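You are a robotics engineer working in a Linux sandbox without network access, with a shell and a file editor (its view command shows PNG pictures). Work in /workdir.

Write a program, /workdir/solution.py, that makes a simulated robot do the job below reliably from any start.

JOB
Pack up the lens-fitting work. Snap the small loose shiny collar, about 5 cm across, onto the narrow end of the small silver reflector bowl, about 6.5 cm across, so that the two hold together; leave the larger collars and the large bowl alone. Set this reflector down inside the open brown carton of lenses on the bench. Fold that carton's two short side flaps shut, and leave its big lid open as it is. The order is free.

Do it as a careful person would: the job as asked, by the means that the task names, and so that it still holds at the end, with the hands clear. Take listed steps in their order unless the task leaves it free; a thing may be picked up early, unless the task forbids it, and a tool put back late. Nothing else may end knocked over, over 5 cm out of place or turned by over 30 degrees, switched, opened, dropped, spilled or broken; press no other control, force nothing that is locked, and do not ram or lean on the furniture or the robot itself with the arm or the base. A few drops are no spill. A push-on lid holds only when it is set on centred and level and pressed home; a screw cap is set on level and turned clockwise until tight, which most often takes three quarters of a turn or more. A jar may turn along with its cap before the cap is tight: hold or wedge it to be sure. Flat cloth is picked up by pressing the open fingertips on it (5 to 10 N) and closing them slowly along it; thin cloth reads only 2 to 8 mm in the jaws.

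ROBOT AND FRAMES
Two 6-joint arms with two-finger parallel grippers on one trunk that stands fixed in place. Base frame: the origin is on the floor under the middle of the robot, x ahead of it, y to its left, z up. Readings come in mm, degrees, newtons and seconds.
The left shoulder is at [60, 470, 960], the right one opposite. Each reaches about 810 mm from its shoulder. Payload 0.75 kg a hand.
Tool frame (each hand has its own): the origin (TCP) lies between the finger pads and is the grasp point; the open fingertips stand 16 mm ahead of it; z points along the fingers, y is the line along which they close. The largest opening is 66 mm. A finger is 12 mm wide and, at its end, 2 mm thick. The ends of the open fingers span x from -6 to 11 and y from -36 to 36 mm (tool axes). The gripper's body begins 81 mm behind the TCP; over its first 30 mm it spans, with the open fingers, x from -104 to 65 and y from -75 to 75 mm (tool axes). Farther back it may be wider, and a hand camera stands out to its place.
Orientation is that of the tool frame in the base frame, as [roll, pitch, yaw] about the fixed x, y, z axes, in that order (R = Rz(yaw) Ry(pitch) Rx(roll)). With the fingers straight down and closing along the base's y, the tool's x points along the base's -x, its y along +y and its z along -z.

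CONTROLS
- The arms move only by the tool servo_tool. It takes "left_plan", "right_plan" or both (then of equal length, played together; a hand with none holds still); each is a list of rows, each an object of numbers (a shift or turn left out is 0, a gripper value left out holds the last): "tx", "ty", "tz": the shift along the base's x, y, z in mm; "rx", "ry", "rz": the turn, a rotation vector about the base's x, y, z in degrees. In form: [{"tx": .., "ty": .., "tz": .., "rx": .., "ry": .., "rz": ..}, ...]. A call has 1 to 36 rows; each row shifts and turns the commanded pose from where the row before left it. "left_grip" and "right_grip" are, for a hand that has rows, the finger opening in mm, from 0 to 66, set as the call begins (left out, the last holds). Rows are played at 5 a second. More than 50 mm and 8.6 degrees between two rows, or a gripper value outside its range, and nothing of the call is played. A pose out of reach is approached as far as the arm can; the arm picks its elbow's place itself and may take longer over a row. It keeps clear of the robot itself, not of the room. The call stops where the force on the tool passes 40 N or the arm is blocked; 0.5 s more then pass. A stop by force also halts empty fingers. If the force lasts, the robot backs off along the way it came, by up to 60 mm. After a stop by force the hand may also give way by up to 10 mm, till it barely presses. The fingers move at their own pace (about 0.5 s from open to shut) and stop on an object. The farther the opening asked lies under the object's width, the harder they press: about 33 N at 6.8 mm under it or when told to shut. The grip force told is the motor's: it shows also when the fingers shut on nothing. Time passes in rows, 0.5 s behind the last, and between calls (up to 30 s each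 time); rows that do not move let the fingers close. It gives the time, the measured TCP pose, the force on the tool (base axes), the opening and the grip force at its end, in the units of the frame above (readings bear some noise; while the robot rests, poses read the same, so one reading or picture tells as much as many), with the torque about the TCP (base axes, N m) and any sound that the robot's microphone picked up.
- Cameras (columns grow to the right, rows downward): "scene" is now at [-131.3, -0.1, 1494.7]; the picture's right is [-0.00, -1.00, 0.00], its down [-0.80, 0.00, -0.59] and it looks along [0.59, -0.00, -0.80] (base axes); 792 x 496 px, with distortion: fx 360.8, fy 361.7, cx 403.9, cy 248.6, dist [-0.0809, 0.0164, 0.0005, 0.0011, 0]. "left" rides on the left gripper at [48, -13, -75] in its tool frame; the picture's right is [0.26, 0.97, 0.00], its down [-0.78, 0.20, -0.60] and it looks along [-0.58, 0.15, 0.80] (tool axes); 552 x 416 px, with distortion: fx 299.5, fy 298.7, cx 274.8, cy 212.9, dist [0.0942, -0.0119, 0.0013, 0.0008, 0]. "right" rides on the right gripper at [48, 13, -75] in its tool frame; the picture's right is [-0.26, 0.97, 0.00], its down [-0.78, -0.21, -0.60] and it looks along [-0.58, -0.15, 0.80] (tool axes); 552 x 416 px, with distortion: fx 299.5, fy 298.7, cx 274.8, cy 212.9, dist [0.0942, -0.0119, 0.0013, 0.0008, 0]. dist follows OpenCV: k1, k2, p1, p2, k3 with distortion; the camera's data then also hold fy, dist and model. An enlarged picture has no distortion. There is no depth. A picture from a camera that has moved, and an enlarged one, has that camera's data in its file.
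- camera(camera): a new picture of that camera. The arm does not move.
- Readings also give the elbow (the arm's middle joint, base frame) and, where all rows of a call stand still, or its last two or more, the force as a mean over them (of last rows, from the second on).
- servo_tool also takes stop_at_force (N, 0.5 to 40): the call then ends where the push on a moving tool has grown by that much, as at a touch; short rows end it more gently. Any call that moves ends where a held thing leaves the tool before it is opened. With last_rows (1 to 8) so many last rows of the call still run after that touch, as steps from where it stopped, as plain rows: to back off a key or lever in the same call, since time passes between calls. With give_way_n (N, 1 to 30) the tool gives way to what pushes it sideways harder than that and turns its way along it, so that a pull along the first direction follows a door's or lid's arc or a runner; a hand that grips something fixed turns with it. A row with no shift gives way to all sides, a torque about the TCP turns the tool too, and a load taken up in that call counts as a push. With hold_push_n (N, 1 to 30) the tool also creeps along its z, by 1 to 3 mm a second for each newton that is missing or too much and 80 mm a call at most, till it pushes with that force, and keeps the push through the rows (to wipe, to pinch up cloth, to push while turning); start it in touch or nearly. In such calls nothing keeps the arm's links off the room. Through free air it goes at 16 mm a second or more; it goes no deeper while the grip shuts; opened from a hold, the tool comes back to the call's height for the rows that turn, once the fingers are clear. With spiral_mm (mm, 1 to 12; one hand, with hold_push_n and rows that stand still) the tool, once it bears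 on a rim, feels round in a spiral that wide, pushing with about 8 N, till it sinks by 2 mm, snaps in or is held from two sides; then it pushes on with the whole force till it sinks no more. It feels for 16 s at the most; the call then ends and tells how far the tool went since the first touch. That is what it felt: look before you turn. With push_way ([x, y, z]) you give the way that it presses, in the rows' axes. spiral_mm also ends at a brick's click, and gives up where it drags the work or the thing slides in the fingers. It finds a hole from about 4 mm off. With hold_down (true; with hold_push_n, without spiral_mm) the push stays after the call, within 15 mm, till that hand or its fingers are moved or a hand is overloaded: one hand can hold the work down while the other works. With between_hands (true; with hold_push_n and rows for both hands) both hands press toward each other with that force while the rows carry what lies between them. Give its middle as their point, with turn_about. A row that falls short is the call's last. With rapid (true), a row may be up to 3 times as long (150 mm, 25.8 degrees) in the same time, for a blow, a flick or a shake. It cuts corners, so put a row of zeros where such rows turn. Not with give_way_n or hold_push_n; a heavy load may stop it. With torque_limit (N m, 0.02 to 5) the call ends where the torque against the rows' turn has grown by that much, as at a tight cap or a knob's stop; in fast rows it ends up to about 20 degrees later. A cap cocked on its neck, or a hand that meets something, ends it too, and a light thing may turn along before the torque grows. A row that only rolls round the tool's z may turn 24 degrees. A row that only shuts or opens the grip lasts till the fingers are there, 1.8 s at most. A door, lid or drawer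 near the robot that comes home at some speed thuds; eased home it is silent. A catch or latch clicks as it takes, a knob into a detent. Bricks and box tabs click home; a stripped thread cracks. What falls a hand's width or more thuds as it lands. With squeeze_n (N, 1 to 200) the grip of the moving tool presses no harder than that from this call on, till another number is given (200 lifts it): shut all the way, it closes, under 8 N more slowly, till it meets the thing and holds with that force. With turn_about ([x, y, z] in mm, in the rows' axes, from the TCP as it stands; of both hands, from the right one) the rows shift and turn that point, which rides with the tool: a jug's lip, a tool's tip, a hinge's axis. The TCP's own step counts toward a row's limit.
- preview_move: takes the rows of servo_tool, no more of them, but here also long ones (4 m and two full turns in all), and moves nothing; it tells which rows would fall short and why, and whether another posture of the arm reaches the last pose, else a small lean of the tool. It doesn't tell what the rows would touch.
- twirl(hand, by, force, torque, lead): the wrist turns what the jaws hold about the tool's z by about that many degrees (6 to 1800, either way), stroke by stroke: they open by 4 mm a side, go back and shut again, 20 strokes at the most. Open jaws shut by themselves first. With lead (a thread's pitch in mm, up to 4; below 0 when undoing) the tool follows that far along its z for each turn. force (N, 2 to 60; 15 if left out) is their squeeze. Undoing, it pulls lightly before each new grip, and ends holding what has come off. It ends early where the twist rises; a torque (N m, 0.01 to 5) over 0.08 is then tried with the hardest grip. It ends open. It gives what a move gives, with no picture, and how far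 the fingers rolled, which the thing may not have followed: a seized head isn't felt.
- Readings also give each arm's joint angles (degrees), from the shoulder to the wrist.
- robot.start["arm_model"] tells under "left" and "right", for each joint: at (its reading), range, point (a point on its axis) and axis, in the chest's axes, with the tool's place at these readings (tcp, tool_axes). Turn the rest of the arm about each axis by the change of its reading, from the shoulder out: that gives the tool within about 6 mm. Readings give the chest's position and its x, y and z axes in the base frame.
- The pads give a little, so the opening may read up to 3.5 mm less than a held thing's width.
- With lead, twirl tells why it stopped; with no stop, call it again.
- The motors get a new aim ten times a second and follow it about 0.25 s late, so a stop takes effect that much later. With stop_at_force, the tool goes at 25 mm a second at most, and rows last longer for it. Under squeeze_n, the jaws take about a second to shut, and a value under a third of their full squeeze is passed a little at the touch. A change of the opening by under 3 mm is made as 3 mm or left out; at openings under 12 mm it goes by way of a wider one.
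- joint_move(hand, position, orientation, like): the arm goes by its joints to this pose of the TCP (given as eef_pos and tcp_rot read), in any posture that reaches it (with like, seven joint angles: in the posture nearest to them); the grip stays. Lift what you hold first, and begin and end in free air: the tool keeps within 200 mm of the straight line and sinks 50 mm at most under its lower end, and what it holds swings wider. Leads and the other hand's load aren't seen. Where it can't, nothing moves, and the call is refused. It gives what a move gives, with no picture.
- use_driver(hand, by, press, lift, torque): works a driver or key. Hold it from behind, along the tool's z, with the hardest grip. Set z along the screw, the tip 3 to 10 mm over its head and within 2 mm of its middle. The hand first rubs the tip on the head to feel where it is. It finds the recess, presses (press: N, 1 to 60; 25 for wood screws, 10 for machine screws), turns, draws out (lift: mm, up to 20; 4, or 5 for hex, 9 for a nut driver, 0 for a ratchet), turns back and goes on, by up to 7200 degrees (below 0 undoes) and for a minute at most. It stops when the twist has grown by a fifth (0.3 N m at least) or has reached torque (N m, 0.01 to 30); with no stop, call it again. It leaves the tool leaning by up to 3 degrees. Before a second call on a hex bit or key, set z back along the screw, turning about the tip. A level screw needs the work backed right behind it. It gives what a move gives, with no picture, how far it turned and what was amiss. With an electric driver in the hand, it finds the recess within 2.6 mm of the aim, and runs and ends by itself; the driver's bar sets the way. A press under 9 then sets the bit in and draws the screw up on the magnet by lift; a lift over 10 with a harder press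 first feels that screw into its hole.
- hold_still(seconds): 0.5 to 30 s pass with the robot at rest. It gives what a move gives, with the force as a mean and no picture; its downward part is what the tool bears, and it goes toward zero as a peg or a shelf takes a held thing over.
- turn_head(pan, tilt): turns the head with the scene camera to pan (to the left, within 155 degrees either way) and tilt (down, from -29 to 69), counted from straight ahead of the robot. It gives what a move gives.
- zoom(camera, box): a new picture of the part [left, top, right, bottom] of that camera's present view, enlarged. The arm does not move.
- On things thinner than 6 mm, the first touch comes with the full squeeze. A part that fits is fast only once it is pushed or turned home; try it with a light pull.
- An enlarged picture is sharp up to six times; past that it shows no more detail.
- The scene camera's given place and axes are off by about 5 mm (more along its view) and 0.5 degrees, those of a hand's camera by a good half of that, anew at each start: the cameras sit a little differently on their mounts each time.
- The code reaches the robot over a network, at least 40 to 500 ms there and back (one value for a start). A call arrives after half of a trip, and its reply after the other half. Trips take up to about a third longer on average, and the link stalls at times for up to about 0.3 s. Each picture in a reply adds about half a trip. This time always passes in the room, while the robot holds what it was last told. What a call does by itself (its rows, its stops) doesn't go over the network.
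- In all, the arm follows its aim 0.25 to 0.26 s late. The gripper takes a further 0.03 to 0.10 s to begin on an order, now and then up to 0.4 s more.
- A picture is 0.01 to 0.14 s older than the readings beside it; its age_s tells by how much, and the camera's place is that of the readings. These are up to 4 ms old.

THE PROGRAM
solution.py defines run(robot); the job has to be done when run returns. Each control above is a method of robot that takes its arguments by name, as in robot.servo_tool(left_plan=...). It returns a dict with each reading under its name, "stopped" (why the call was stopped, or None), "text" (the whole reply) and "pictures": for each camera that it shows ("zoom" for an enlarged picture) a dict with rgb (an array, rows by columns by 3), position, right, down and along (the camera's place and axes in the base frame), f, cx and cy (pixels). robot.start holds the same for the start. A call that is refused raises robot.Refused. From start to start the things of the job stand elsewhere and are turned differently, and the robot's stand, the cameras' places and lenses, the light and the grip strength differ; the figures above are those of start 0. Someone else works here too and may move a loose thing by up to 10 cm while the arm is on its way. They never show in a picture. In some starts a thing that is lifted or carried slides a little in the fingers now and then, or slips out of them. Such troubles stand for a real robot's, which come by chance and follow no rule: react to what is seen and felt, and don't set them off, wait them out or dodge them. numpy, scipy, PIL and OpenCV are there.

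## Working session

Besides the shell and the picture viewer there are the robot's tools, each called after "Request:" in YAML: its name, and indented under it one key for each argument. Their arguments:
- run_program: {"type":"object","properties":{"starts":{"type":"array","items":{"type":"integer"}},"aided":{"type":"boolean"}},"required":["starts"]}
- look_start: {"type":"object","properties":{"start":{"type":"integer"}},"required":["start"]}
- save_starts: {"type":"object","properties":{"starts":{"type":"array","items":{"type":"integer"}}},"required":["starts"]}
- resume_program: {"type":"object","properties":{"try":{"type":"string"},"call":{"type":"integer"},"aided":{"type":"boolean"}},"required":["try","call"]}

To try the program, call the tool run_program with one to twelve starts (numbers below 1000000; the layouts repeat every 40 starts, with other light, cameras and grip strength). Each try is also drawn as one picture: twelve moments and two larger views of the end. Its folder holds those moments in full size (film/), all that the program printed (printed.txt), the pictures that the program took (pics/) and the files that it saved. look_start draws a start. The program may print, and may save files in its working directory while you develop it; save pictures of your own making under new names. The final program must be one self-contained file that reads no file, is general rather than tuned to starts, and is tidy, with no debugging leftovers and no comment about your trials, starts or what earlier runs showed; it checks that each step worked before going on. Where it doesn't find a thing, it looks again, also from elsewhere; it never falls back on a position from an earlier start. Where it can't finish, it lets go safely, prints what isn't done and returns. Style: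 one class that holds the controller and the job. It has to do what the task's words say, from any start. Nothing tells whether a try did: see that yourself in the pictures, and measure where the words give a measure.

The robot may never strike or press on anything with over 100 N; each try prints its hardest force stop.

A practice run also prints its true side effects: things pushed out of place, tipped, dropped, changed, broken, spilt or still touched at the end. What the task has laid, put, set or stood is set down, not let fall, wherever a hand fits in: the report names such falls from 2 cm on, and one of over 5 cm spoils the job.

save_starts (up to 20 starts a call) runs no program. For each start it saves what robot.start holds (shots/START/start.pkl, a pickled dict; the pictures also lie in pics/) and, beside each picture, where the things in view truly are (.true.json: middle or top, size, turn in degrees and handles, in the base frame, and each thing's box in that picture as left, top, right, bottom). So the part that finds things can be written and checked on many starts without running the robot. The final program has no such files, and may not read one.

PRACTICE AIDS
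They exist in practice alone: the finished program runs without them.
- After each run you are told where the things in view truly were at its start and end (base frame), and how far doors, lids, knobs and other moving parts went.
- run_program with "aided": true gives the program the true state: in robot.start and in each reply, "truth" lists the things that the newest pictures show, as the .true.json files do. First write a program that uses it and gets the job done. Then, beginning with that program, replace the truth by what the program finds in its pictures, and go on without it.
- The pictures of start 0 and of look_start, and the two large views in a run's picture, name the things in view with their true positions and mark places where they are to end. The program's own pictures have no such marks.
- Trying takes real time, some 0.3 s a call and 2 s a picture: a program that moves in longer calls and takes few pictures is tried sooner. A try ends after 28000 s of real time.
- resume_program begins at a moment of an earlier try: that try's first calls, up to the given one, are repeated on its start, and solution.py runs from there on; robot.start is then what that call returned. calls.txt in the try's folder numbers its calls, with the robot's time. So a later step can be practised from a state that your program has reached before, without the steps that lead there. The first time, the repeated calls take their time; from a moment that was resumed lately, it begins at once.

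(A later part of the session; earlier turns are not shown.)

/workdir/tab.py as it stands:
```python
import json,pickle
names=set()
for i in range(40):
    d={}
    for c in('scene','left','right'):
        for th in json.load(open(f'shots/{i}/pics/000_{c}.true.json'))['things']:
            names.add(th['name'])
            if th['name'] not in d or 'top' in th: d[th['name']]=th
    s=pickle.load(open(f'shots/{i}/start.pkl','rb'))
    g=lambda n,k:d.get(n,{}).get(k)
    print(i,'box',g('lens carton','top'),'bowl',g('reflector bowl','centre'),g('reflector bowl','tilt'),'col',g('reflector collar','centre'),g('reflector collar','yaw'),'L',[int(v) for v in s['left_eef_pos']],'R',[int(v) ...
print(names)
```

Request:
run_program:
  starts: [4]
  aided: true

```text
start 4: the program crashed; ended at 7 s after 8 calls; force stops 0; side effects: none; picture: runs/004_start4/film.png
truly, at the start (base frame, mm): reflector bowl middle [555.0, 371.0, 776.0], turned -59.0 degrees; lens carton top [462.0, -68.0, 764.0], turned -90.0 degrees; right dust flap middle [428.0, -255.0, 870.0], turned to 196.1 degrees (shut 0.0, open 190.0); left dust flap middle [495.0, 121.0, 869.0], turned to 193.4 degrees (shut 0.0, open 190.0); lens carton lid middle [330.0, -44.0, 819.0], turned to 232.2 degrees (shut 0.0, open 190.0); reflector collar middle [460.0, 260.0, 774.0], turned -90.0 degrees; tuck flap middle [263.0, -33.0, 754.0], turned to 38.0 degrees (shut 0.0, open 100.0); lens carton middle [462.0, -68.0, 820.0], turned -100.0 degrees; tissue paper middle [434.0, -50.0, 786.0], its own corners [[410.0, -20.0, 779.0], [407.0, -75.0, 792.0], [457.0, -77.0, 796.0], [460.0, -22.0, 780.0]], 100% lying open; lens middle [465.0, -94.0, 792.0], turned -88.0 degrees; tissue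 paper middle [470.0, -110.0, 793.0], its own corners [[427.0, -94.0, 793.0], [444.0, -148.0, 792.0], [512.0, -126.0, 791.0], [495.0, -72.0, 793.0]], 100% lying open; lens middle [465.0, -95.0, 789.0], turned -33.0 degrees; lens middle [463.0, -96.0, 787.0], turned -14.0 degrees; lens middle [463.0, -96.0, 784.0], turned -63.0 degrees; lens middle [464.0, -96.0, 781.0], turned -71.0 degrees; tissue paper middle [510.0, 256.0, 762.0], its own corners [[501.0, 253.0, 764.0], [506.0, 247.0, 760.0], [519.0, 258.0, 760.0], [513.0, 265.0, 760.0]], 100% lying open
truly, at the end (base frame, mm): reflector bowl middle [555.0, 371.0, 776.0], turned -59.0 degrees; lens carton top [462.0, -68.0, 764.0], turned -90.0 degrees; right dust flap middle [428.0, -255.0, 870.0], turned to 196.1 degrees (shut 0.0, open 190.0); left dust flap middle [495.0, 121.0, 869.0], turned to 193.4 degrees (shut 0.0, open 190.0); reflector collar middle [460.0, 260.0, 774.0], turned -90.0 degrees; tissue paper middle [510.0, 256.0, 762.0], its own corners [[501.0, 253.0, 764.0], [506.0, 247.0, 760.0], [519.0, 258.0, 760.0], [513.0, 265.0, 760.0]], 100% lying open; tissue paper middle [488.0, -20.0, 782.0], its own corners [[432.0, -7.0, 778.0], [463.0, -66.0, 799.0], [545.0, -35.0, 784.0], [514.0, 29.0, 774.0]], 99% lying open; lens carton lid middle [330.0, -44.0, 819.0], turned to 232.2 degrees (shut 0.0, open 190.0); tissue paper middle [487.0, -25.0, 786.0], its own corners [[444.0, 13.0, 784.0], [438.0, -47.0, 800.0], [531.0, -63.0, 790.0], [538.0, 1.0, 785.0]], 96% lying open; tissue paper middle [494.0, -26.0, 790.0], its own corners [[489.0, 25.0, 788.0], [442.0, -23.0, 790.0], [500.0, -75.0, 793.0], [546.0, -30.0, 785.0]], 99% lying open; tissue paper middle [434.0, -50.0, 786.0], its own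 corners [[410.0, -20.0, 779.0], [407.0, -75.0, 792.0], [457.0, -77.0, 796.0], [460.0, -22.0, 780.0]], 100% lying open; lens carton middle [462.0, -68.0, 820.0], turned -100.0 degrees; tuck flap middle [263.0, -33.0, 754.0], turned to 38.0 degrees (shut 0.0, open 100.0); lens middle [465.0, -94.0, 792.0], turned -88.0 degrees; large reflector collar middle [712.0, 483.0, 780.0], turned -28.0 degrees; tissue paper middle [470.0, -110.0, 793.0], its own corners [[427.0, -94.0, 793.0], [444.0, -148.0, 792.0], [512.0, -126.0, 791.0], [495.0, -72.0, 793.0]], 100% lying open
truly, parts that move: right dust flap turns from 0 (shut) to 190 (open) degrees: 196.1 at the start, 196.1 to 196.1 on the way, 196.1 at the end; left dust flap turns from 0 (shut) to 190 (open) degrees: 193.4 at the start, 193.4 to 193.4 on the way, 193.4 at the end; lens carton lid turns from 0 (shut) to 190 (open) degrees: 232.2 at the start, 232.2 to 232.2 on the way, 232.2 at the end; tuck flap turns from 0 (shut) to 100 (open) degrees: 38 at the start, 38 to 38 on the way, 38 at the end
 'clock', 'left_eef_pos', 'left_tcp_rot', 'left_contact_force', 'left_torque', 'left_opening', 'left_finger_force', 'left_joint angles', 'left_elbow', 'right_eef_pos', 'right_tcp_rot', 'right_contact_force', 'right_torque', 'right_opening', 'right_finger_force', 'right_joint angles', 'right_elbow', "left joints allow a turn about the tool's z of", 'chest position', 'chest axes', 'head pan, tilt', 'truth', 'pictures']
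taken
{'name': 'reflector bowl', 'centre': [555.0, 371.0, 776.0], 'size': [69.0, 66.0, 33.0], 'yaw': -59.0, 'tilt': 0, 'foot_top_z': [760.0, 793.0]}
{'name': 'lens carton', 'top': [462.0, -68.0, 764.0], 'size': [288.0, 156.0], 'yaw': -90.0}
{'name': 'right dust flap', 'centre': [428.0, -255.0, 870.0], 'handles': [[423.0, -290.0, 860.0]], 'moves': 'turns', 'axis': [0.98, -0.17, 0.0], 'pivot': [356.0, -200.0, 882.0], 'now': 196.1, 'shut_open': [0.0, 190.0]}
{'name': 'left dust flap', 'centre': [495.0, 121.0, 869.0], 'handles': [[502.0, 157.0, 860.0]], 'moves': 'turns', 'axis': [-0.98, 0.17, 0.0], 'pivot': [408.0, 94.0, 879.0], 'now': 193.4, 'shut_open': [0.0, 190.0]}
{'name': 'reflector collar', 'centre': [460.0, 260.0, 774.0], 'size': [53.0, 53.0, 28.0], 'yaw': -90.0, 'tilt': 0, 'foot_top_z': [760.0, 788.0]}
{'name': 'lens carton lid', 'centre': [330.0, -44.0, 819.0], 'handles': [[285.0, -37.0, 761.0]], 'moves': 'turns', 'axis': [-0.17, -0.98, 0.01], 'pivot': [405.0, 94.0, 882.0], 'now': 232.2, 'shut_open': [0.0, 190.0]}
{'name': 'lens carton', 'centre': [462.0, -68.0, 820.0], 'size': [300.0, 168.0, 118.0], 'yaw': -100.0, 'tilt': 1, 'foot_top_z': [760.0, 881.0]}
{'name': 'tuck flap', 'centre': [263.0, -33.0, 754.0], 'handles': [[253.0, -31.0, 754.0]], 'moves': 'turns', 'axis': [-0.17, -0.98, 0.01], 'pivot': [306.0, 111.0, 753.0], 'now': 38.0, 'shut_open': [0.0, 100.0]}
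{'name': 'large reflector collar', 'centre': [712.0, 483.0, 780.0], 'size': [70.0, 70.0, 40.0], 'yaw': -28.0, 'tilt': 0, 'foot_top_z': [760.0, 800.0]}
Traceback (most recent call last):
  File "solution.py", line 36, in run
    r = go('left', [535, 371, 850], D, r)
  File "solution.py", line 20, in go
    p0 = np.array(r[hand + '_eef_pos']); R0 = Rot.from_euler('xyz', r[hand + '_tcp_rot'], degrees=True)
                  ~^^^^^^^^^^^^^^^^^^^
KeyError: 'left_eef_pos'
```

```bash
cd /workdir; ls runs/004_start4 runs/004_start4/*; head -c 3500 runs/004_start4/printed.txt; cat runs/004_start4/calls.txt; python3 -c "
from PIL import Image
import glob
for f in sorted(glob.glob('runs/004_start4/pics/*.png')): print(f, Image.open(f).size)"
```

```text
runs/004_start4/calls.txt
runs/004_start4/film.png
runs/004_start4/printed.txt
runs/004_start4/solution.py

runs/004_start4:
calls.txt
film
film.png
pics
printed.txt
solution.py

runs/004_start4/film:
00_0s.png
01_0s.png
02_0s.png
03_6s.png
04_6s.png
05_6s.png
06_6s.png
07_6s.png
08_6s.png
09_7s.png
10_7s.png
11_7s.png

runs/004_start4/pics:
000_left.json
000_left.png
000_right.json
000_right.png
000_scene.json
000_scene.png
001_zoom.json
001_zoom.png
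002_zoom.json
002_zoom.png
003_zoom.json
003_zoom.png
004_zoom.json
004_zoom.png
008_left.json
008_left.png
009_zoom.json
009_zoom.png
['stopped', 'text', 'clock', 'left_eef_pos', 'left_tcp_rot', 'left_contact_force', 'left_torque', 'left_opening', 'left_finger_force', 'left_joint angles', 'left_elbow', 'right_eef_pos', 'right_tcp_rot', 'right_contact_force', 'right_torque', 'right_opening', 'right_finger_force', 'right_joint angles', 'right_elbow', 'chest position', 'chest axes', 'head pan, tilt', 'truth', 'pictures', 'arm_model']
collar {'position': array([-127.7,   -5.3, 1499.7]), 'right': array([-0.066 , -0.9978,  0.    ]), 'down': array([-0.7621,  0.0504, -0.6455]), 'along': array([ 0.644 , -0.0426, -0.7638]), 'f': 4986.9, 'cx': 2058.9, 'cy': 74.2, 'age_s': 0.023, 'rgb': (498, 792, 3)}
12.01 times; it has an f, cx and cy of its own
bowl {'position': array([-127.7,   -5.3, 1499.7]), 'right': array([-0.066 , -0.9978,  0.    ]), 'down': array([-0.7621,  0.0504, -0.6455]), 'along': array([ 0.644 , -0.0426, -0.7638]), 'f': 4880.2, 'cx': 2549.5, 'cy': 425.3, 'age_s': 0.022, 'rgb': (498, 792, 3)}
11.75 times; it has an f, cx and cy of its own
box {'position': array([-127.7,   -5.3, 1499.7]), 'right': array([-0.066 , -0.9978,  0.    ]), 'down': array([-0.7621,  0.0504, -0.6455]), 'along': array([ 0.644 , -0.0426, -0.7638]), 'f': 768.0, 'cx': 376.8, 'cy': 262.0, 'age_s': 0.028, 'rgb': (498, 792, 3)}
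1.85 times; it has an f, cx and cy of its own
big {'position': array([-127.7,   -5.3, 1499.7]), 'right': array([-0.066 , -0.9978,  0.    ]), 'down': array([-0.7621,  0.0504, -0.6455]), 'along': array([ 0.644 , -0.0426, -0.7638]), 'f': 1311.7, 'cx': 1297.4, 'cy': 353.6, 'age_s': 0.017, 'rgb': (498, 792, 3)}
3.16 times; it has an f, cx and cy of its own
clock: 4.2
left_eef_pos: [438.0, 260.7, 958.9]
left_tcp_rot: [-179.5, 0.5, -179.9]
left_contact_force: [0.4, -0.5, 4.9]
left_torque: [0.27, 0.29, 0.01]
left_opening: 66.0
left_finger_force: 0.1
left_joint angles: [28.9, 15.8, 0.0, 88.5, 0.2, 75.1, 28.8]
left_elbow: [181.9, 402.9, 1233.2]
right_eef_pos: [274.6, -92.5, 1105.6]
right_tcp_rot: [-179.6, -0.4, -179.8]
right_contact_force: [-3.0, -6.8, -5.2]
right_torque: [0.29, -0.16, 0.0]
right_opening: 66.0
right_finger_force: 0.1
right_joint angles: [60.3, 17.3, 0.0, 57.9, 0.2, 105.4, 60.1]
right_elbow: [131.9, -342.9, 1228.9]
left joints allow a turn about the tool's z of: [200.0, -140.0]
chest position: [-0.0, 0.0, 960.3]
chest axes: [[1.0, 0.0, 0.0], [0.0, 1.0, 0.0], [0.0, 0.0, 1.0]]
head pan, tilt: [-3.8, 49.8]
[] ['stopped', 'text', 'clock', 'left_eef_pos', 'left_tcp_rot', 'left_contact_force', 'left_torque', 'left_opening', 'left_finger_force', 'left_joint angles', 'left_elbow', 'right_eef_pos', 'right_tcp_rot', 'right_contact_force', 'right_torque', 'right_opening', 'right_finger_force', 'right_joint angles', 'right_elbow', "left joints allow a turn about the tool's z of", 'chest position', 'chest axes', 'head pan, tilt', 'truth', 'pictures']
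clock: 5.8
left_eef_pos: [440.7, 259.3, 848.8]
left_tcp_rot: [-179.7, 0.1, -179.9]
left_contact_force: [3.8, -0.7, 5.5]
left_torque: [0.16, 0.29, 0.0]
left_opening: 66.0
left_finger_force: 0.1
left_joint angles: [28.9, 24.8, 0.0, 97.2, 0.3, 57.8, 28.8]
left_elbow: [217.1, 383.2, 1207.0]
right_eef_pos: [274.5, -92.5, 1105.5]
right_tcp_rot: [-179.6, -0.4, -179.8]
right_contact_force: [-3.5, -5.4, -4.5]
right_torque: [0.25, -0.15, 0.03]
right_opening: 66.0
right_finger_force: 0.0
right_joint angles: [60.3, 17.3, 0.0, 57.9, 0.2, 105.4, 60.1]
right_elbow: [131.9, -342.9, 1228.9]
left joints allow a turn about the tool's z of: [200.0, -140.0]
c1 0.2 s zoom
2 0.7 s zoom
3 1.3 s zoom
4 1.8 s zoom
5 4.2 s servo_tool
6 5.8 s servo_tool
7 6.2 s camera
8 6.7 s zoom
runs/004_start4/pics/000_left.png (552, 416)
runs/004_start4/pics/000_right.png (552, 416)
runs/004_start4/pics/000_scene.png (792, 496)
runs/004_start4/pics/001_zoom.png (792, 498)
runs/004_start4/pics/002_zoom.png (792, 498)
runs/004_start4/pics/003_zoom.png (792, 498)
runs/004_start4/pics/004_zoom.png (792, 498)
runs/004_start4/pics/008_left.png (552, 416)
runs/004_start4/pics/009_zoom.png (552, 417)
```

```bash
cd /workdir; cat > mont.py <<'E'
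import sys
from PIL import Image, ImageDraw
def mont(files,out,cols=2,w=None):
    ims=[Image.open(f).convert('RGB') for f in files]
    if w: ims=[i.resize((w,int(i.height*w/i.width))) for i in ims]
    W=max(i.width for i in ims);H=max(i.height for i in ims)
    M=Image.new('RGB',(W*cols,H*((len(ims)+cols-1)//cols)))
    for k,(i,f) in enumerate(zip(ims,files)):
        ImageDraw.Draw(i).text((3,3),'/'.join(f.split('/')[-3::2]),fill=(255,255,0))
        M.paste(i,(W*(k%cols),H*(k//cols)))
    M.save(out)
if __name__=='__main__':
    mont(sys.argv[4:],sys.argv[1],int(sys.argv[2]),int(sys.argv[3]) or None)
E
python3 mont.py v/a.png 2 0 runs/004_start4/pics/00[1-4]_zoom.png runs/004_start4/pics/008_left.png runs/004_start4/pics/009_zoom.png
```

```text
(no output)
```

View /workdir/v/a.png

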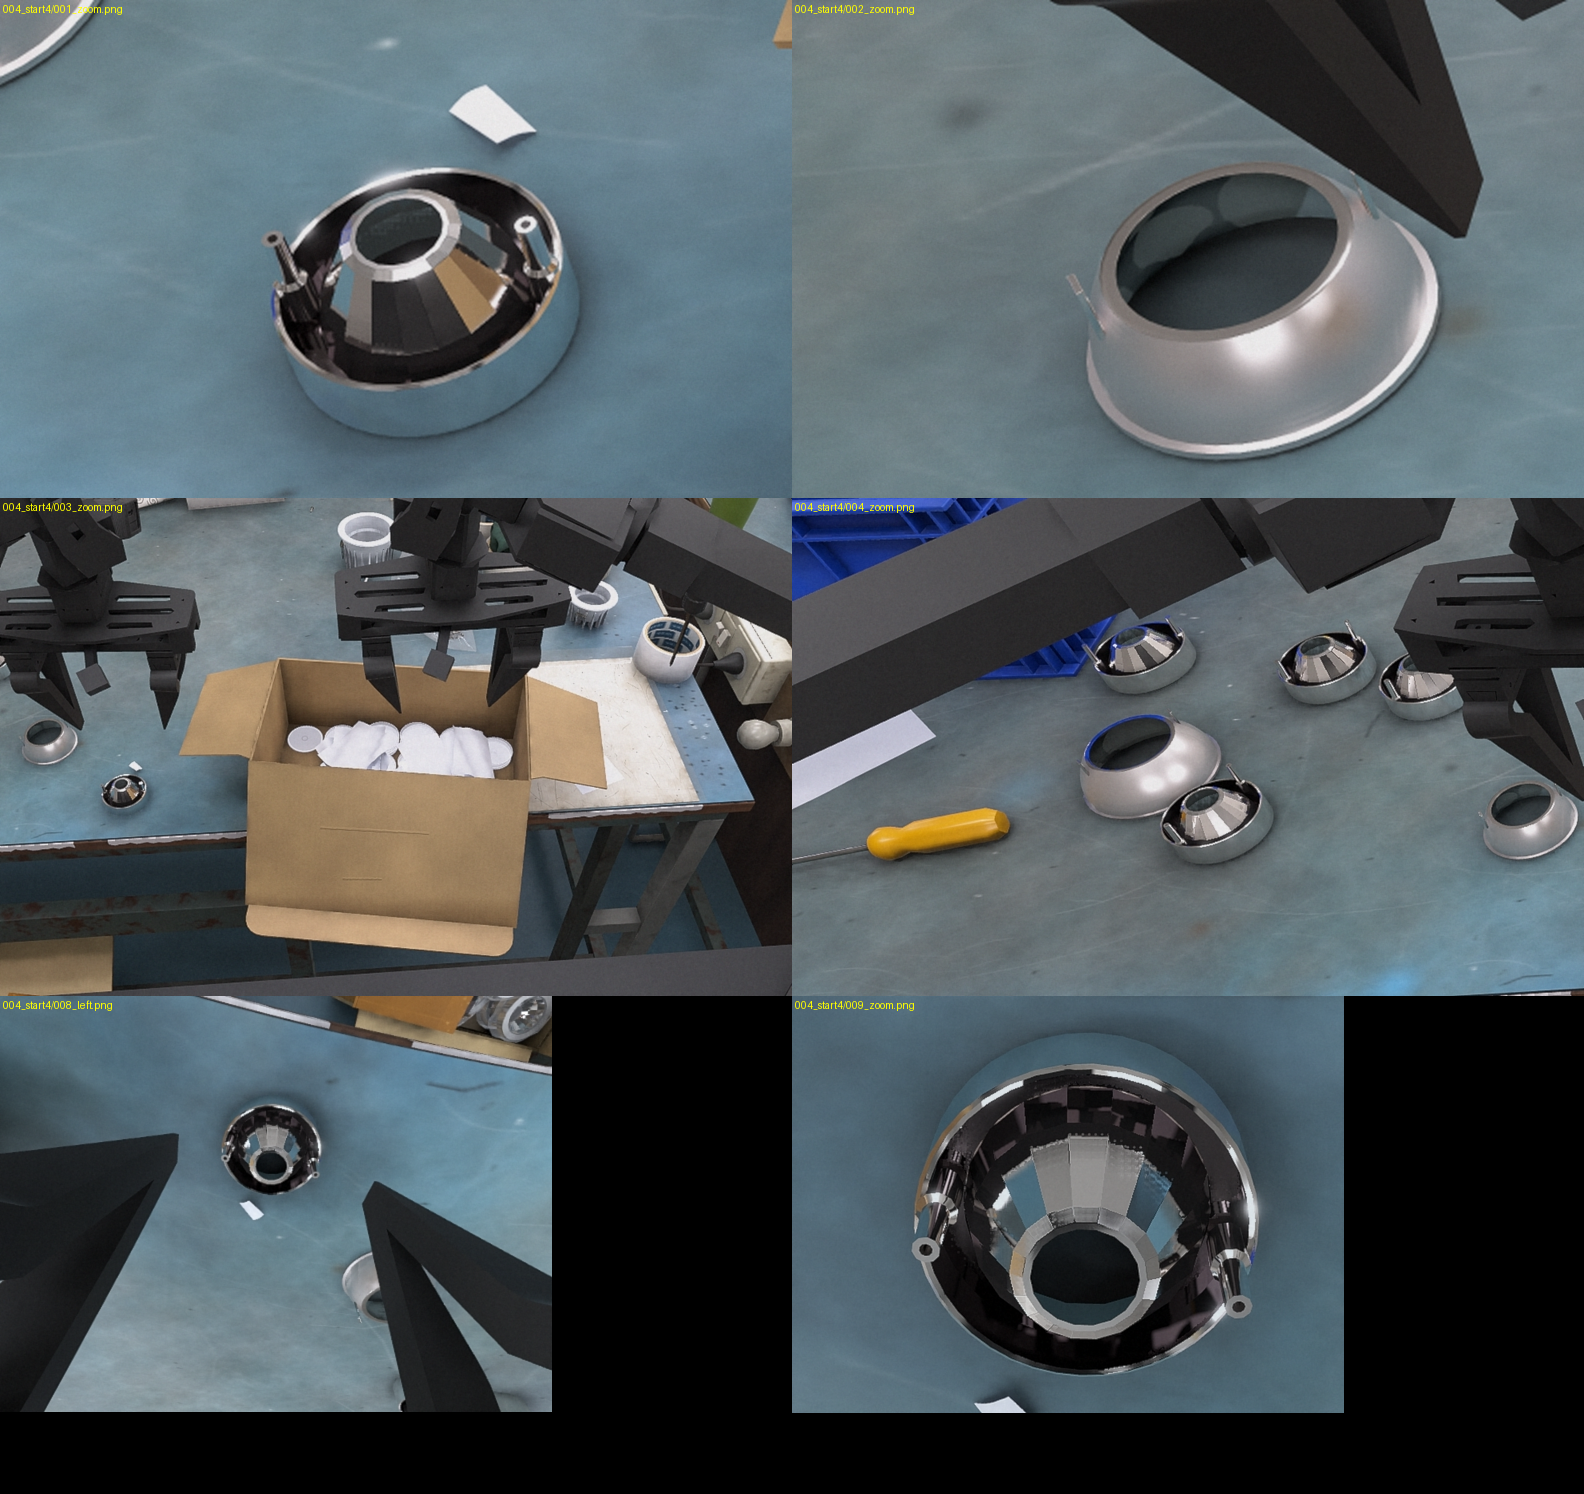

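View /workdir/runs/004_start4/film.png

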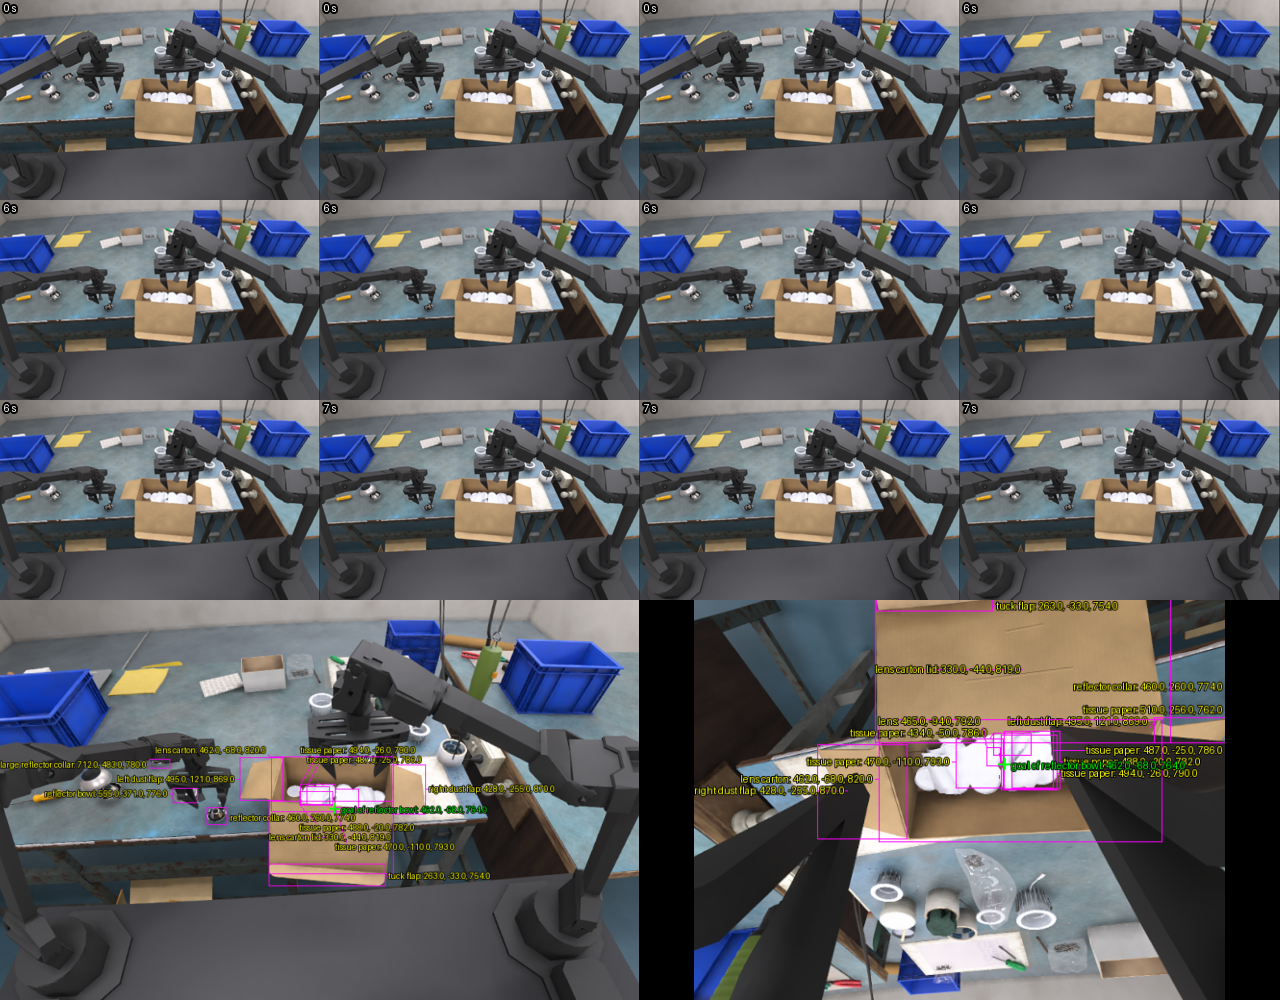

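```bash
cd /workdir
cat > base.py <<'E'
import numpy as np, cv2, json, pickle
from scipy.spatial.transform import Rotation as Rot

DOWN = Rot.from_euler('xyz', [180, 0, 180], degrees=True)
def RZ(a): return Rot.from_euler('z', a, degrees=True)
def proj(p, X):
    d = np.array(X, float) - p['position']
    x, y, z = d @ p['right'], d @ p['down'], d @ p['along']
    return np.array([p['cx'] + p['f'] * x / z, p['cy'] + p['f'] * y / z])

class Dev:
    def __init__(s, robot):
        s.robot = robot; s.r = robot.start; s.truth = {}; s.note(robot.start); s.log = []
    def note(s, r):
        for t in r.get('truth', []):
            if t['name'] == 'lens carton' and 'top' in t: continue
            s.truth[t['name']] = t
        if 'left_eef_pos' in r: s.r = r
        return r
    def pos(s, h): return np.array(s.r[h + '_eef_pos'])
    def rot(s, h): return Rot.from_euler('xyz', s.r[h + '_tcp_rot'], degrees=True)
    def show(s, h, tag=''):
        r = s.r
        print(tag, h[0], r['clock'], r[h + '_eef_pos'], r[h + '_tcp_rot'], 'F', r[h + '_contact_force'], 'op', r[h + '_opening'], r[h + '_finger_force'], r['stopped'] or '', {k: v for k, v in r.items() if 'sound' in k or 'mic' in k or 'heard' in k} or '')
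    def rows(s, h, rows, tag='', **kw):
        rows = [dict(zip(('tx', 'ty', 'tz', 'rx', 'ry', 'rz'), map(float, r))) for r in rows]
        if 'grip' in kw: kw[h + '_grip'] = kw.pop('grip')
        s.note(s.robot.servo_tool(**{h + '_plan': rows}, **kw)); s.show(h, tag)
        return s.r
    def by(s, h, d, rv=(0, 0, 0), step=30, rest=0, **kw):
        d = np.array(d, float); rv = np.array(rv, float)
        n = int(max(np.linalg.norm(d) / step, np.linalg.norm(rv) / 7)) + 1
        return s.rows(h, [np.r_[d, rv] / n] * n + [np.zeros(6)] * rest, **kw)
    def go(s, h, pos, R=None, n=1, **kw):
        for i in range(n):
            rv = np.zeros(3) if R is None else np.degrees((R * s.rot(h).inv()).as_rotvec())
            s.by(h, np.array(pos) - s.pos(h), rv, **kw)
    def keep(s, r, cam, name):
        s.note(r)
        p = dict(r['pictures'][cam]); p['read'] = {k: v for k, v in s.r.items() if k not in ('pictures', 'text', 'truth')}
        p['truth'] = {k: v for k, v in s.truth.items() if k not in ('lens', 'tissue paper')}
        if name: pickle.dump(p, open(name + '.pkl', 'wb'))
        return p
    def cam(s, c, name=None): return s.keep(s.robot.camera(camera=c), c, name)
    def zoom(s, c, box, name=None): return s.keep(s.robot.zoom(camera=c, box=[int(v) for v in box]), 'zoom', name)
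    def zoom_at(s, c, p, X, rad, name=None):
        u, v = proj(p, X); H, W = p['rgb'].shape[:2]
        h = rad * p['f'] / ((np.array(X) - p['position']) @ p['along']); w = h * W / H
        u = np.clip(u, w, W - w); v = np.clip(v, h, H - h)
        return s.zoom(c, [max(u - w, 0), max(v - h, 0), min(u + w, W), min(v + h, H)], name)
    def tr(s, *names):
        for n in names:
            t = s.truth.get(n, {})
            print('   TRUE', n, {k: t[k] for k in ('centre', 'yaw', 'tilt', 'foot_top_z', 'now') if k in t})
E
cat > exp1.py <<'E'
def run(robot):
    d = Dev(robot); h = 'left'
    B = np.array([555, 371, 776.]); C = np.array([460, 260, 774.])
    d.go(h, [540, 371, 950], DOWN)
    for i in range(3): d.by(h, [0, 0, 0])
    for i in range(4): d.by(h, [1, 0, 0])
    for i in range(4): d.by(h, [0, 0, -1])
    for i in range(4): d.by(h, [0, 0, 1])
    k = 0
    for X, nm in ((B, 'bowl'), (C, 'col')):
        for yaw, pitch, dist in ((0, 0, 70), (0, -35, 70), (60, 20, 80), (-60, 30, 90), (30, 35, 120)):
            R = RZ(yaw) * Rot.from_euler('y', -pitch, degrees=True) * DOWN
            P = X - R.apply([-10, 0, dist])
            d.go(h, [P[0], P[1], 940], R)
            d.go(h, P, R, n=2)
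            p = d.cam(h, f'{nm}{k}_full')
            d.zoom_at(h, p, X, 48, f'{nm}{k}')
            k += 1
            d.by(h, [0, 0, 60])
E
cat base.py exp1.py > solution.py
```

```text
(no output)
```

Request:
run_program:
  starts: [4]
  aided: true

```text
start 4: the program ran to its end; ended at 99 s after 76 calls; force stops 0; side effects: none; picture: runs/005_start4/film.png
truly, at the start (base frame, mm): reflector bowl middle [555.0, 371.0, 776.0], turned -59.0 degrees; lens carton top [462.0, -68.0, 764.0], turned -90.0 degrees; right dust flap middle [428.0, -255.0, 870.0], turned to 196.1 degrees (shut 0.0, open 190.0); left dust flap middle [495.0, 121.0, 869.0], turned to 193.4 degrees (shut 0.0, open 190.0); lens carton lid middle [330.0, -44.0, 819.0], turned to 232.2 degrees (shut 0.0, open 190.0); reflector collar middle [460.0, 260.0, 774.0], turned -90.0 degrees; tuck flap middle [263.0, -33.0, 754.0], turned to 38.0 degrees (shut 0.0, open 100.0); lens carton middle [462.0, -68.0, 820.0], turned -100.0 degrees; tissue paper middle [434.0, -50.0, 786.0], its own corners [[410.0, -20.0, 779.0], [407.0, -75.0, 792.0], [457.0, -77.0, 796.0], [460.0, -22.0, 780.0]], 100% lying open; lens middle [465.0, -94.0, 792.0], turned -88.0 degrees; tissue paper middle [470.0, -110.0, 793.0], its own corners [[427.0, -94.0, 793.0], [444.0, -148.0, 792.0], [512.0, -126.0, 791.0], [495.0, -72.0, 793.0]], 100% lying open; lens middle [465.0, -95.0, 789.0], turned -33.0 degrees; lens middle [463.0, -96.0, 787.0], turned -14.0 degrees; lens middle [463.0, -96.0, 784.0], turned -63.0 degrees; lens middle [464.0, -96.0, 781.0], turned -71.0 degrees; tissue paper middle [510.0, 256.0, 762.0], its own corners [[501.0, 253.0, 764.0], [506.0, 247.0, 760.0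], [519.0, 258.0, 760.0], [513.0, 265.0, 760.0]], 100% lying open
truly, at the end (base frame, mm): reflector bowl middle [483.0, 349.0, 776.0], turned -58.0 degrees; lens carton top [462.0, -68.0, 764.0], turned -90.0 degrees; right dust flap middle [428.0, -255.0, 870.0], turned to 196.1 degrees (shut 0.0, open 190.0); left dust flap middle [495.0, 121.0, 869.0], turned to 193.4 degrees (shut 0.0, open 190.0); reflector collar middle [460.0, 260.0, 774.0], turned -90.0 degrees; tissue paper middle [510.0, 256.0, 762.0], its own corners [[501.0, 253.0, 764.0], [506.0, 247.0, 760.0], [519.0, 258.0, 760.0], [513.0, 265.0, 760.0]], 100% lying open; lens carton lid middle [330.0, -44.0, 819.0], turned to 232.2 degrees (shut 0.0, open 190.0); tissue paper middle [488.0, -20.0, 782.0], its own corners [[432.0, -7.0, 778.0], [463.0, -66.0, 799.0], [545.0, -35.0, 784.0], [514.0, 29.0, 774.0]], 99% lying open; tissue paper middle [487.0, -25.0, 786.0], its own corners [[444.0, 13.0, 784.0], [438.0, -47.0, 800.0], [531.0, -63.0, 790.0], [538.0, 1.0, 785.0]], 96% lying open; tissue paper middle [494.0, -26.0, 790.0], its own corners [[489.0, 25.0, 788.0], [442.0, -23.0, 790.0], [500.0, -75.0, 793.0], [546.0, -30.0, 785.0]], 99% lying open; tissue paper middle [434.0, -50.0, 786.0], its own corners [[410.0, -20.0, 779.0], [407.0, -75.0, 792.0], [457.0, -77.0, 796.0], [460.0, -22.0, 780.0]], 100% lying open; lens carton middle [462.0, -68.0, 820.0], turned -100.0 degrees; tuck flap middle [263.0, -33.0, 754.0], turned to 38.0 degrees (shut 0.0, open 100.0); tissue paper middle [470.0, -110.0, 793.0], its own corners [[427.0, -94.0, 793.0], [444.0, -148.0, 792.0], [512.0, -126.0, 791.0], [495.0, -72.0, 793.0]], 100% lying open; lens middle [511.0, -101.0, 790.0], turned -21.0 degrees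; lens middle [512.0, -103.0, 784.0], turned -72.0 degrees
truly, parts that move: right dust flap turns from 0 (shut) to 190 (open) degrees: 196.1 at the start, 196.1 to 196.1 on the way, 196.1 at the end; left dust flap turns from 0 (shut) to 190 (open) degrees: 193.4 at the start, 193.4 to 193.4 on the way, 193.4 at the end; lens carton lid turns from 0 (shut) to 190 (open) degrees: 232.2 at the start, 232.2 to 232.2 on the way, 232.2 at the end; tuck flap turns from 0 (shut) to 100 (open) degrees: 38 at the start, 38 to 38 on the way, 38 at the end
.0  
 l 39.3 [530.2, 341.6, 882.9] [177.2, 20.0, -120.6] F [-1.1, -0.3, -9.1] op 66.0 0.0  
 l 43.8 [530.8, 414.7, 960.0] [-175.9, 29.5, 121.4] F [-16.7, -2.7, -2.9] op 66.0 0.1  
 l 45.4 [532.0, 419.2, 856.3] [179.8, 30.3, 119.6] F [3.5, 1.6, 6.0] op 66.0 0.0  
 l 46.5 [528.8, 417.6, 848.7] [179.6, 30.3, 119.7] F [3.5, 1.7, 6.1] op 66.0 0.0  
 l 49.0 [522.1, 416.9, 885.5] [-177.5, 28.9, 121.5] F [-0.8, 0.1, -9.6] op 66.0 0.0  
 l 52.6 [491.1, 334.6, 957.0] [176.3, 35.8, -152.4] F [-12.7, 8.3, -1.7] op 66.0 0.0  
 l 54.0 [491.0, 328.3, 874.8] [-179.8, 35.3, -149.3] F [2.2, -3.0, 5.9] op 66.0 0.0  
 l 55.1 [488.3, 331.8, 868.0] [-179.8, 35.1, -150.0] F [2.3, -2.7, 6.0] op 66.0 0.1  
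 l 57.7 [484.7, 334.7, 907.3] [177.6, 33.8, -151.7] F [-0.1, 1.0, -9.2] op 66.0 0.1  
 l 59.9 [452.3, 260.7, 954.8] [-178.7, 1.1, -178.5] F [-15.9, 7.6, -3.5] op 66.0 0.1  
 l 61.5 [450.0, 257.5, 849.9] [-179.6, 0.1, -179.7] F [1.6, -1.5, 6.2] op 66.0 0.0  
 l 62.6 [449.6, 257.9, 844.3] [-179.7, 0.1, 179.9] F [3.0, -2.7, 6.1] op 66.0 0.0  
 l 65.1 [445.6, 261.8, 882.4] [179.0, -2.3, 179.8] F [-1.1, -0.9, -8.8] op 66.0 0.0  
 l 67.0 [494.6, 259.8, 951.3] [-179.4, -30.9, -179.8] F [-29.9, 10.7, -5.6] op 66.0 0.2  
 l 68.6 [491.1, 258.9, 842.3] [-179.6, -34.6, 179.7] F [6.1, -2.9, 4.5] op 66.0 0.1  
 l 69.8 [490.5, 260.1, 832.7] [179.8, -35.6, -180.0] F [-30.4, 10.5, 1.6] op 66.0 0.0  
 l 72.5 [488.0, 262.1, 872.0] [178.4, -37.8, -179.1] F [-4.4, 1.6, -8.0] op 66.0 0.0  
 l 75.7 [446.0, 225.8, 947.1] [178.6, 22.7, -122.0] F [15.9, -12.9, -1.8] op 66.0 0.0  
 l 77.4 [441.0, 227.5, 866.6] [-178.3, 20.4, -119.2] F [2.3, -2.4, 6.0] op 66.0 0.1  
 l 78.5 [441.1, 228.4, 845.4] [-179.6, 20.0, -119.7] F [-0.3, -1.2, 5.1] op 66.0 0.1  
 l 81.0 [436.6, 232.0, 882.7] [177.4, 20.4, -120.8] F [-1.1, 0.9, -7.7] op 66.0 0.1  
 l 85.4 [433.7, 304.0, 952.3] [-175.8, 28.1, 121.9] F [-7.6, 0.7, -5.0] op 66.0 0.2  
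 l 87.2 [437.1, 306.8, 857.9] [179.2, 30.8, 119.3] F [3.7, 0.4, 6.3] op 66.0 0.0  
 l 88.3 [433.1, 306.5, 846.4] [179.8, 30.5, 119.8] F [2.9, 1.1, 6.9] op 66.0 0.0  
 l 90.8 [427.8, 307.7, 887.4] [-178.0, 28.6, 121.2] F [-0.3, 0.3, -9.9] op 66.0 0.1  
 l 94.3 [397.5, 222.9, 953.8] [176.8, 36.4, -152.3] F [-8.5, 12.5, -2.2] op 66.0 0.1  
 l 95.7 [393.1, 216.4, 872.1] [-179.3, 34.9, -149.0] F [0.8, -2.8, 5.6] op 66.0 0.1  
 l 96.8 [392.8, 221.9, 865.2] [-179.6, 35.2, -149.7] F [0.3, -3.5, 5.6] op 66.0 0.1  
 l 99.3 [390.8, 226.0, 906.2] [177.2, 34.8, -151.9] F [-1.8, 0.2, -9.3] op 66.0 0.2
```

```bash
cd /workdir; head -30 runs/005_start4/printed.txt; ls runs/005_start4; python3 - <<'E'
import pickle,glob
for f in sorted(glob.glob('runs/005_start4/*.pkl')):
    if 'full' in f: continue
    p=pickle.load(open(f,'rb')); print(f,p['read']['clock'],p['truth']['reflector bowl']['centre'])
E
python3 mont.py v/a.png 3 0 $(ls runs/005_start4/pics/*zoom.png)
```

```text
 l 2.9 [537.2, 371.5, 951.9] [-179.8, -0.2, -179.9] F [-18.5, 3.6, -3.5] op 66.0 0.1  
 l 3.9 [538.6, 371.3, 951.5] [-179.6, -0.2, -179.9] F [-19.5, 3.9, -4.3] op 66.0 0.0  
 l 5.0 [538.8, 371.3, 951.6] [-179.6, -0.1, -179.9] F [-17.6, 3.5, -3.1] op 66.0 0.0  
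 l 6.1 [539.0, 371.3, 951.7] [-179.6, -0.1, -179.9] F [-16.6, 3.0, -3.4] op 66.0 0.0  
 l 7.3 [539.1, 371.5, 951.8] [-179.6, -0.1, -179.9] F [-17.5, 3.0, -2.8] op 66.0 0.0  
 l 8.3 [539.3, 371.5, 951.9] [-179.6, -0.1, -179.9] F [-16.4, 3.1, -3.1] op 66.0 0.0  
 l 9.3 [540.3, 371.5, 951.3] [-179.6, -0.1, -179.9] F [-20.2, 4.5, -3.8] op 66.0 0.0  
 l 10.4 [541.0, 371.3, 950.7] [-179.6, -0.1, -179.9] F [-20.7, 3.5, -4.7] op 66.0 0.0  
 l 11.4 [541.2, 371.2, 949.4] [-179.6, -0.2, -179.9] F [-20.1, 3.7, -3.5] op 66.0 0.0  
 l 12.4 [541.4, 371.2, 949.5] [-179.6, -0.2, -179.9] F [-9.2, 1.3, 1.1] op 66.0 0.0  
 l 13.5 [541.6, 371.3, 949.4] [-179.6, -0.2, -179.9] F [-7.1, 0.6, 1.4] op 66.0 0.0  
 l 14.6 [542.7, 370.8, 949.1] [-179.5, 0.1, -179.9] F [5.9, -1.6, 6.6] op 66.0 0.1  
 l 15.6 [542.7, 371.3, 948.8] [-179.5, 0.1, -179.9] F [-7.5, 0.8, 0.9] op 66.0 0.0  
 l 16.7 [542.8, 371.6, 948.8] [-179.5, 0.0, -179.9] F [-1.8, -0.9, 2.8] op 66.0 0.0  
 l 17.7 [542.7, 371.6, 948.6] [-179.5, 0.0, -179.9] F [-3.8, 0.7, -0.2] op 66.0 0.1  
 l 18.8 [542.4, 371.7, 948.5] [-179.5, -0.1, -179.9] F [-6.3, 0.9, -0.8] op 66.0 0.0  
 l 19.9 [544.6, 371.6, 945.4] [-179.5, 0.2, -179.9] F [-3.4, 1.6, 4.0] op 66.0 0.0  
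 l 21.5 [545.5, 370.5, 848.2] [-179.9, 0.5, -179.9] F [3.9, -0.5, 5.7] op 66.0 0.1  
 l 22.8 [543.7, 371.2, 842.2] [179.7, -0.2, 179.9] F [-11.3, 3.1, 2.4] op 66.0 0.1  
 l 25.3 [539.4, 371.3, 880.4] [179.2, -2.9, 179.8] F [-0.5, 1.1, -7.6] op 66.0 0.1  
 l 26.7 [571.0, 368.7, 933.5] [-179.9, -17.7, 179.8] F [-25.5, 3.7, -3.7] op 66.0 0.0  
 l 27.8 [570.4, 369.2, 925.4] [179.8, -19.4, -179.8] F [3.2, -0.7, 3.6] op 66.0 0.1  
 l 28.9 [570.0, 370.0, 923.7] [-180.0, -19.8, -179.9] F [-11.7, 1.6, 0.2] op 66.0 0.0  
 l 31.2 [568.9, 370.3, 927.9] [-179.9, -19.9, 180.0] F [-2.2, -0.5, 3.9] op 66.0 0.1  
 l 34.3 [538.1, 339.9, 924.4] [177.2, 20.1, -121.0] F [21.0, -8.4, -0.1] op 66.0 0.1  
 l 35.8 [537.2, 339.2, 868.5] [-177.6, 20.7, -119.4] F [3.1, -1.8, 6.8] op 66.0 0.0  
 l 36.8 [533.0, 340.9, 844.3] [179.8, 20.4, -119.9] F [-13.8, 6.6, 1.9] op 66.0 0.0  
 l 39.3 [530.2, 341.6, 882.9] [177.2, 20.0, -120.6] F [-1.1, -0.3, -9.1] op 66.0 0.0  
 l 43.8 [530.8, 414.7, 960.0] [-175.9, 29.5, 121.4] F [-16.7, -2.7, -2.9] op 66.0 0.1  
 l 45.4 [532.0, 419.2, 856.3] [179.8, 30.3, 119.6] F [3.5, 1.6, 6.0] op 66.0 0.0  
bowl0.pkl
bowl0_full.pkl
bowl1.pkl
bowl1_full.pkl
bowl2.pkl
bowl2_full.pkl
bowl3.pkl
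bowl3_full.pkl
bowl4.pkl
bowl4_full.pkl
calls.txt
col5.pkl
col5_full.pkl
col6.pkl
col6_full.pkl
col7.pkl
col7_full.pkl
col8.pkl
col8_full.pkl
col9.pkl
col9_full.pkl
film
film.png
pics
printed.txt
solution.py
runs/005_start4/bowl0.pkl 22.8 [483.0, 349.0, 776.0]
runs/005_start4/bowl1.pkl 28.9 [483.0, 349.0, 776.0]
runs/005_start4/bowl2.pkl 36.8 [483.0, 349.0, 776.0]
runs/005_start4/bowl3.pkl 46.5 [483.0, 349.0, 776.0]
runs/005_start4/bowl4.pkl 55.1 [483.0, 349.0, 776.0]
runs/005_start4/col5.pkl 62.6 [483.0, 349.0, 776.0]
runs/005_start4/col6.pkl 69.8 [483.0, 349.0, 776.0]
runs/005_start4/col7.pkl 78.5 [483.0, 349.0, 776.0]
runs/005_start4/col8.pkl 88.3 [483.0, 349.0, 776.0]
runs/005_start4/col9.pkl 96.8 [483.0, 349.0, 776.0]
```

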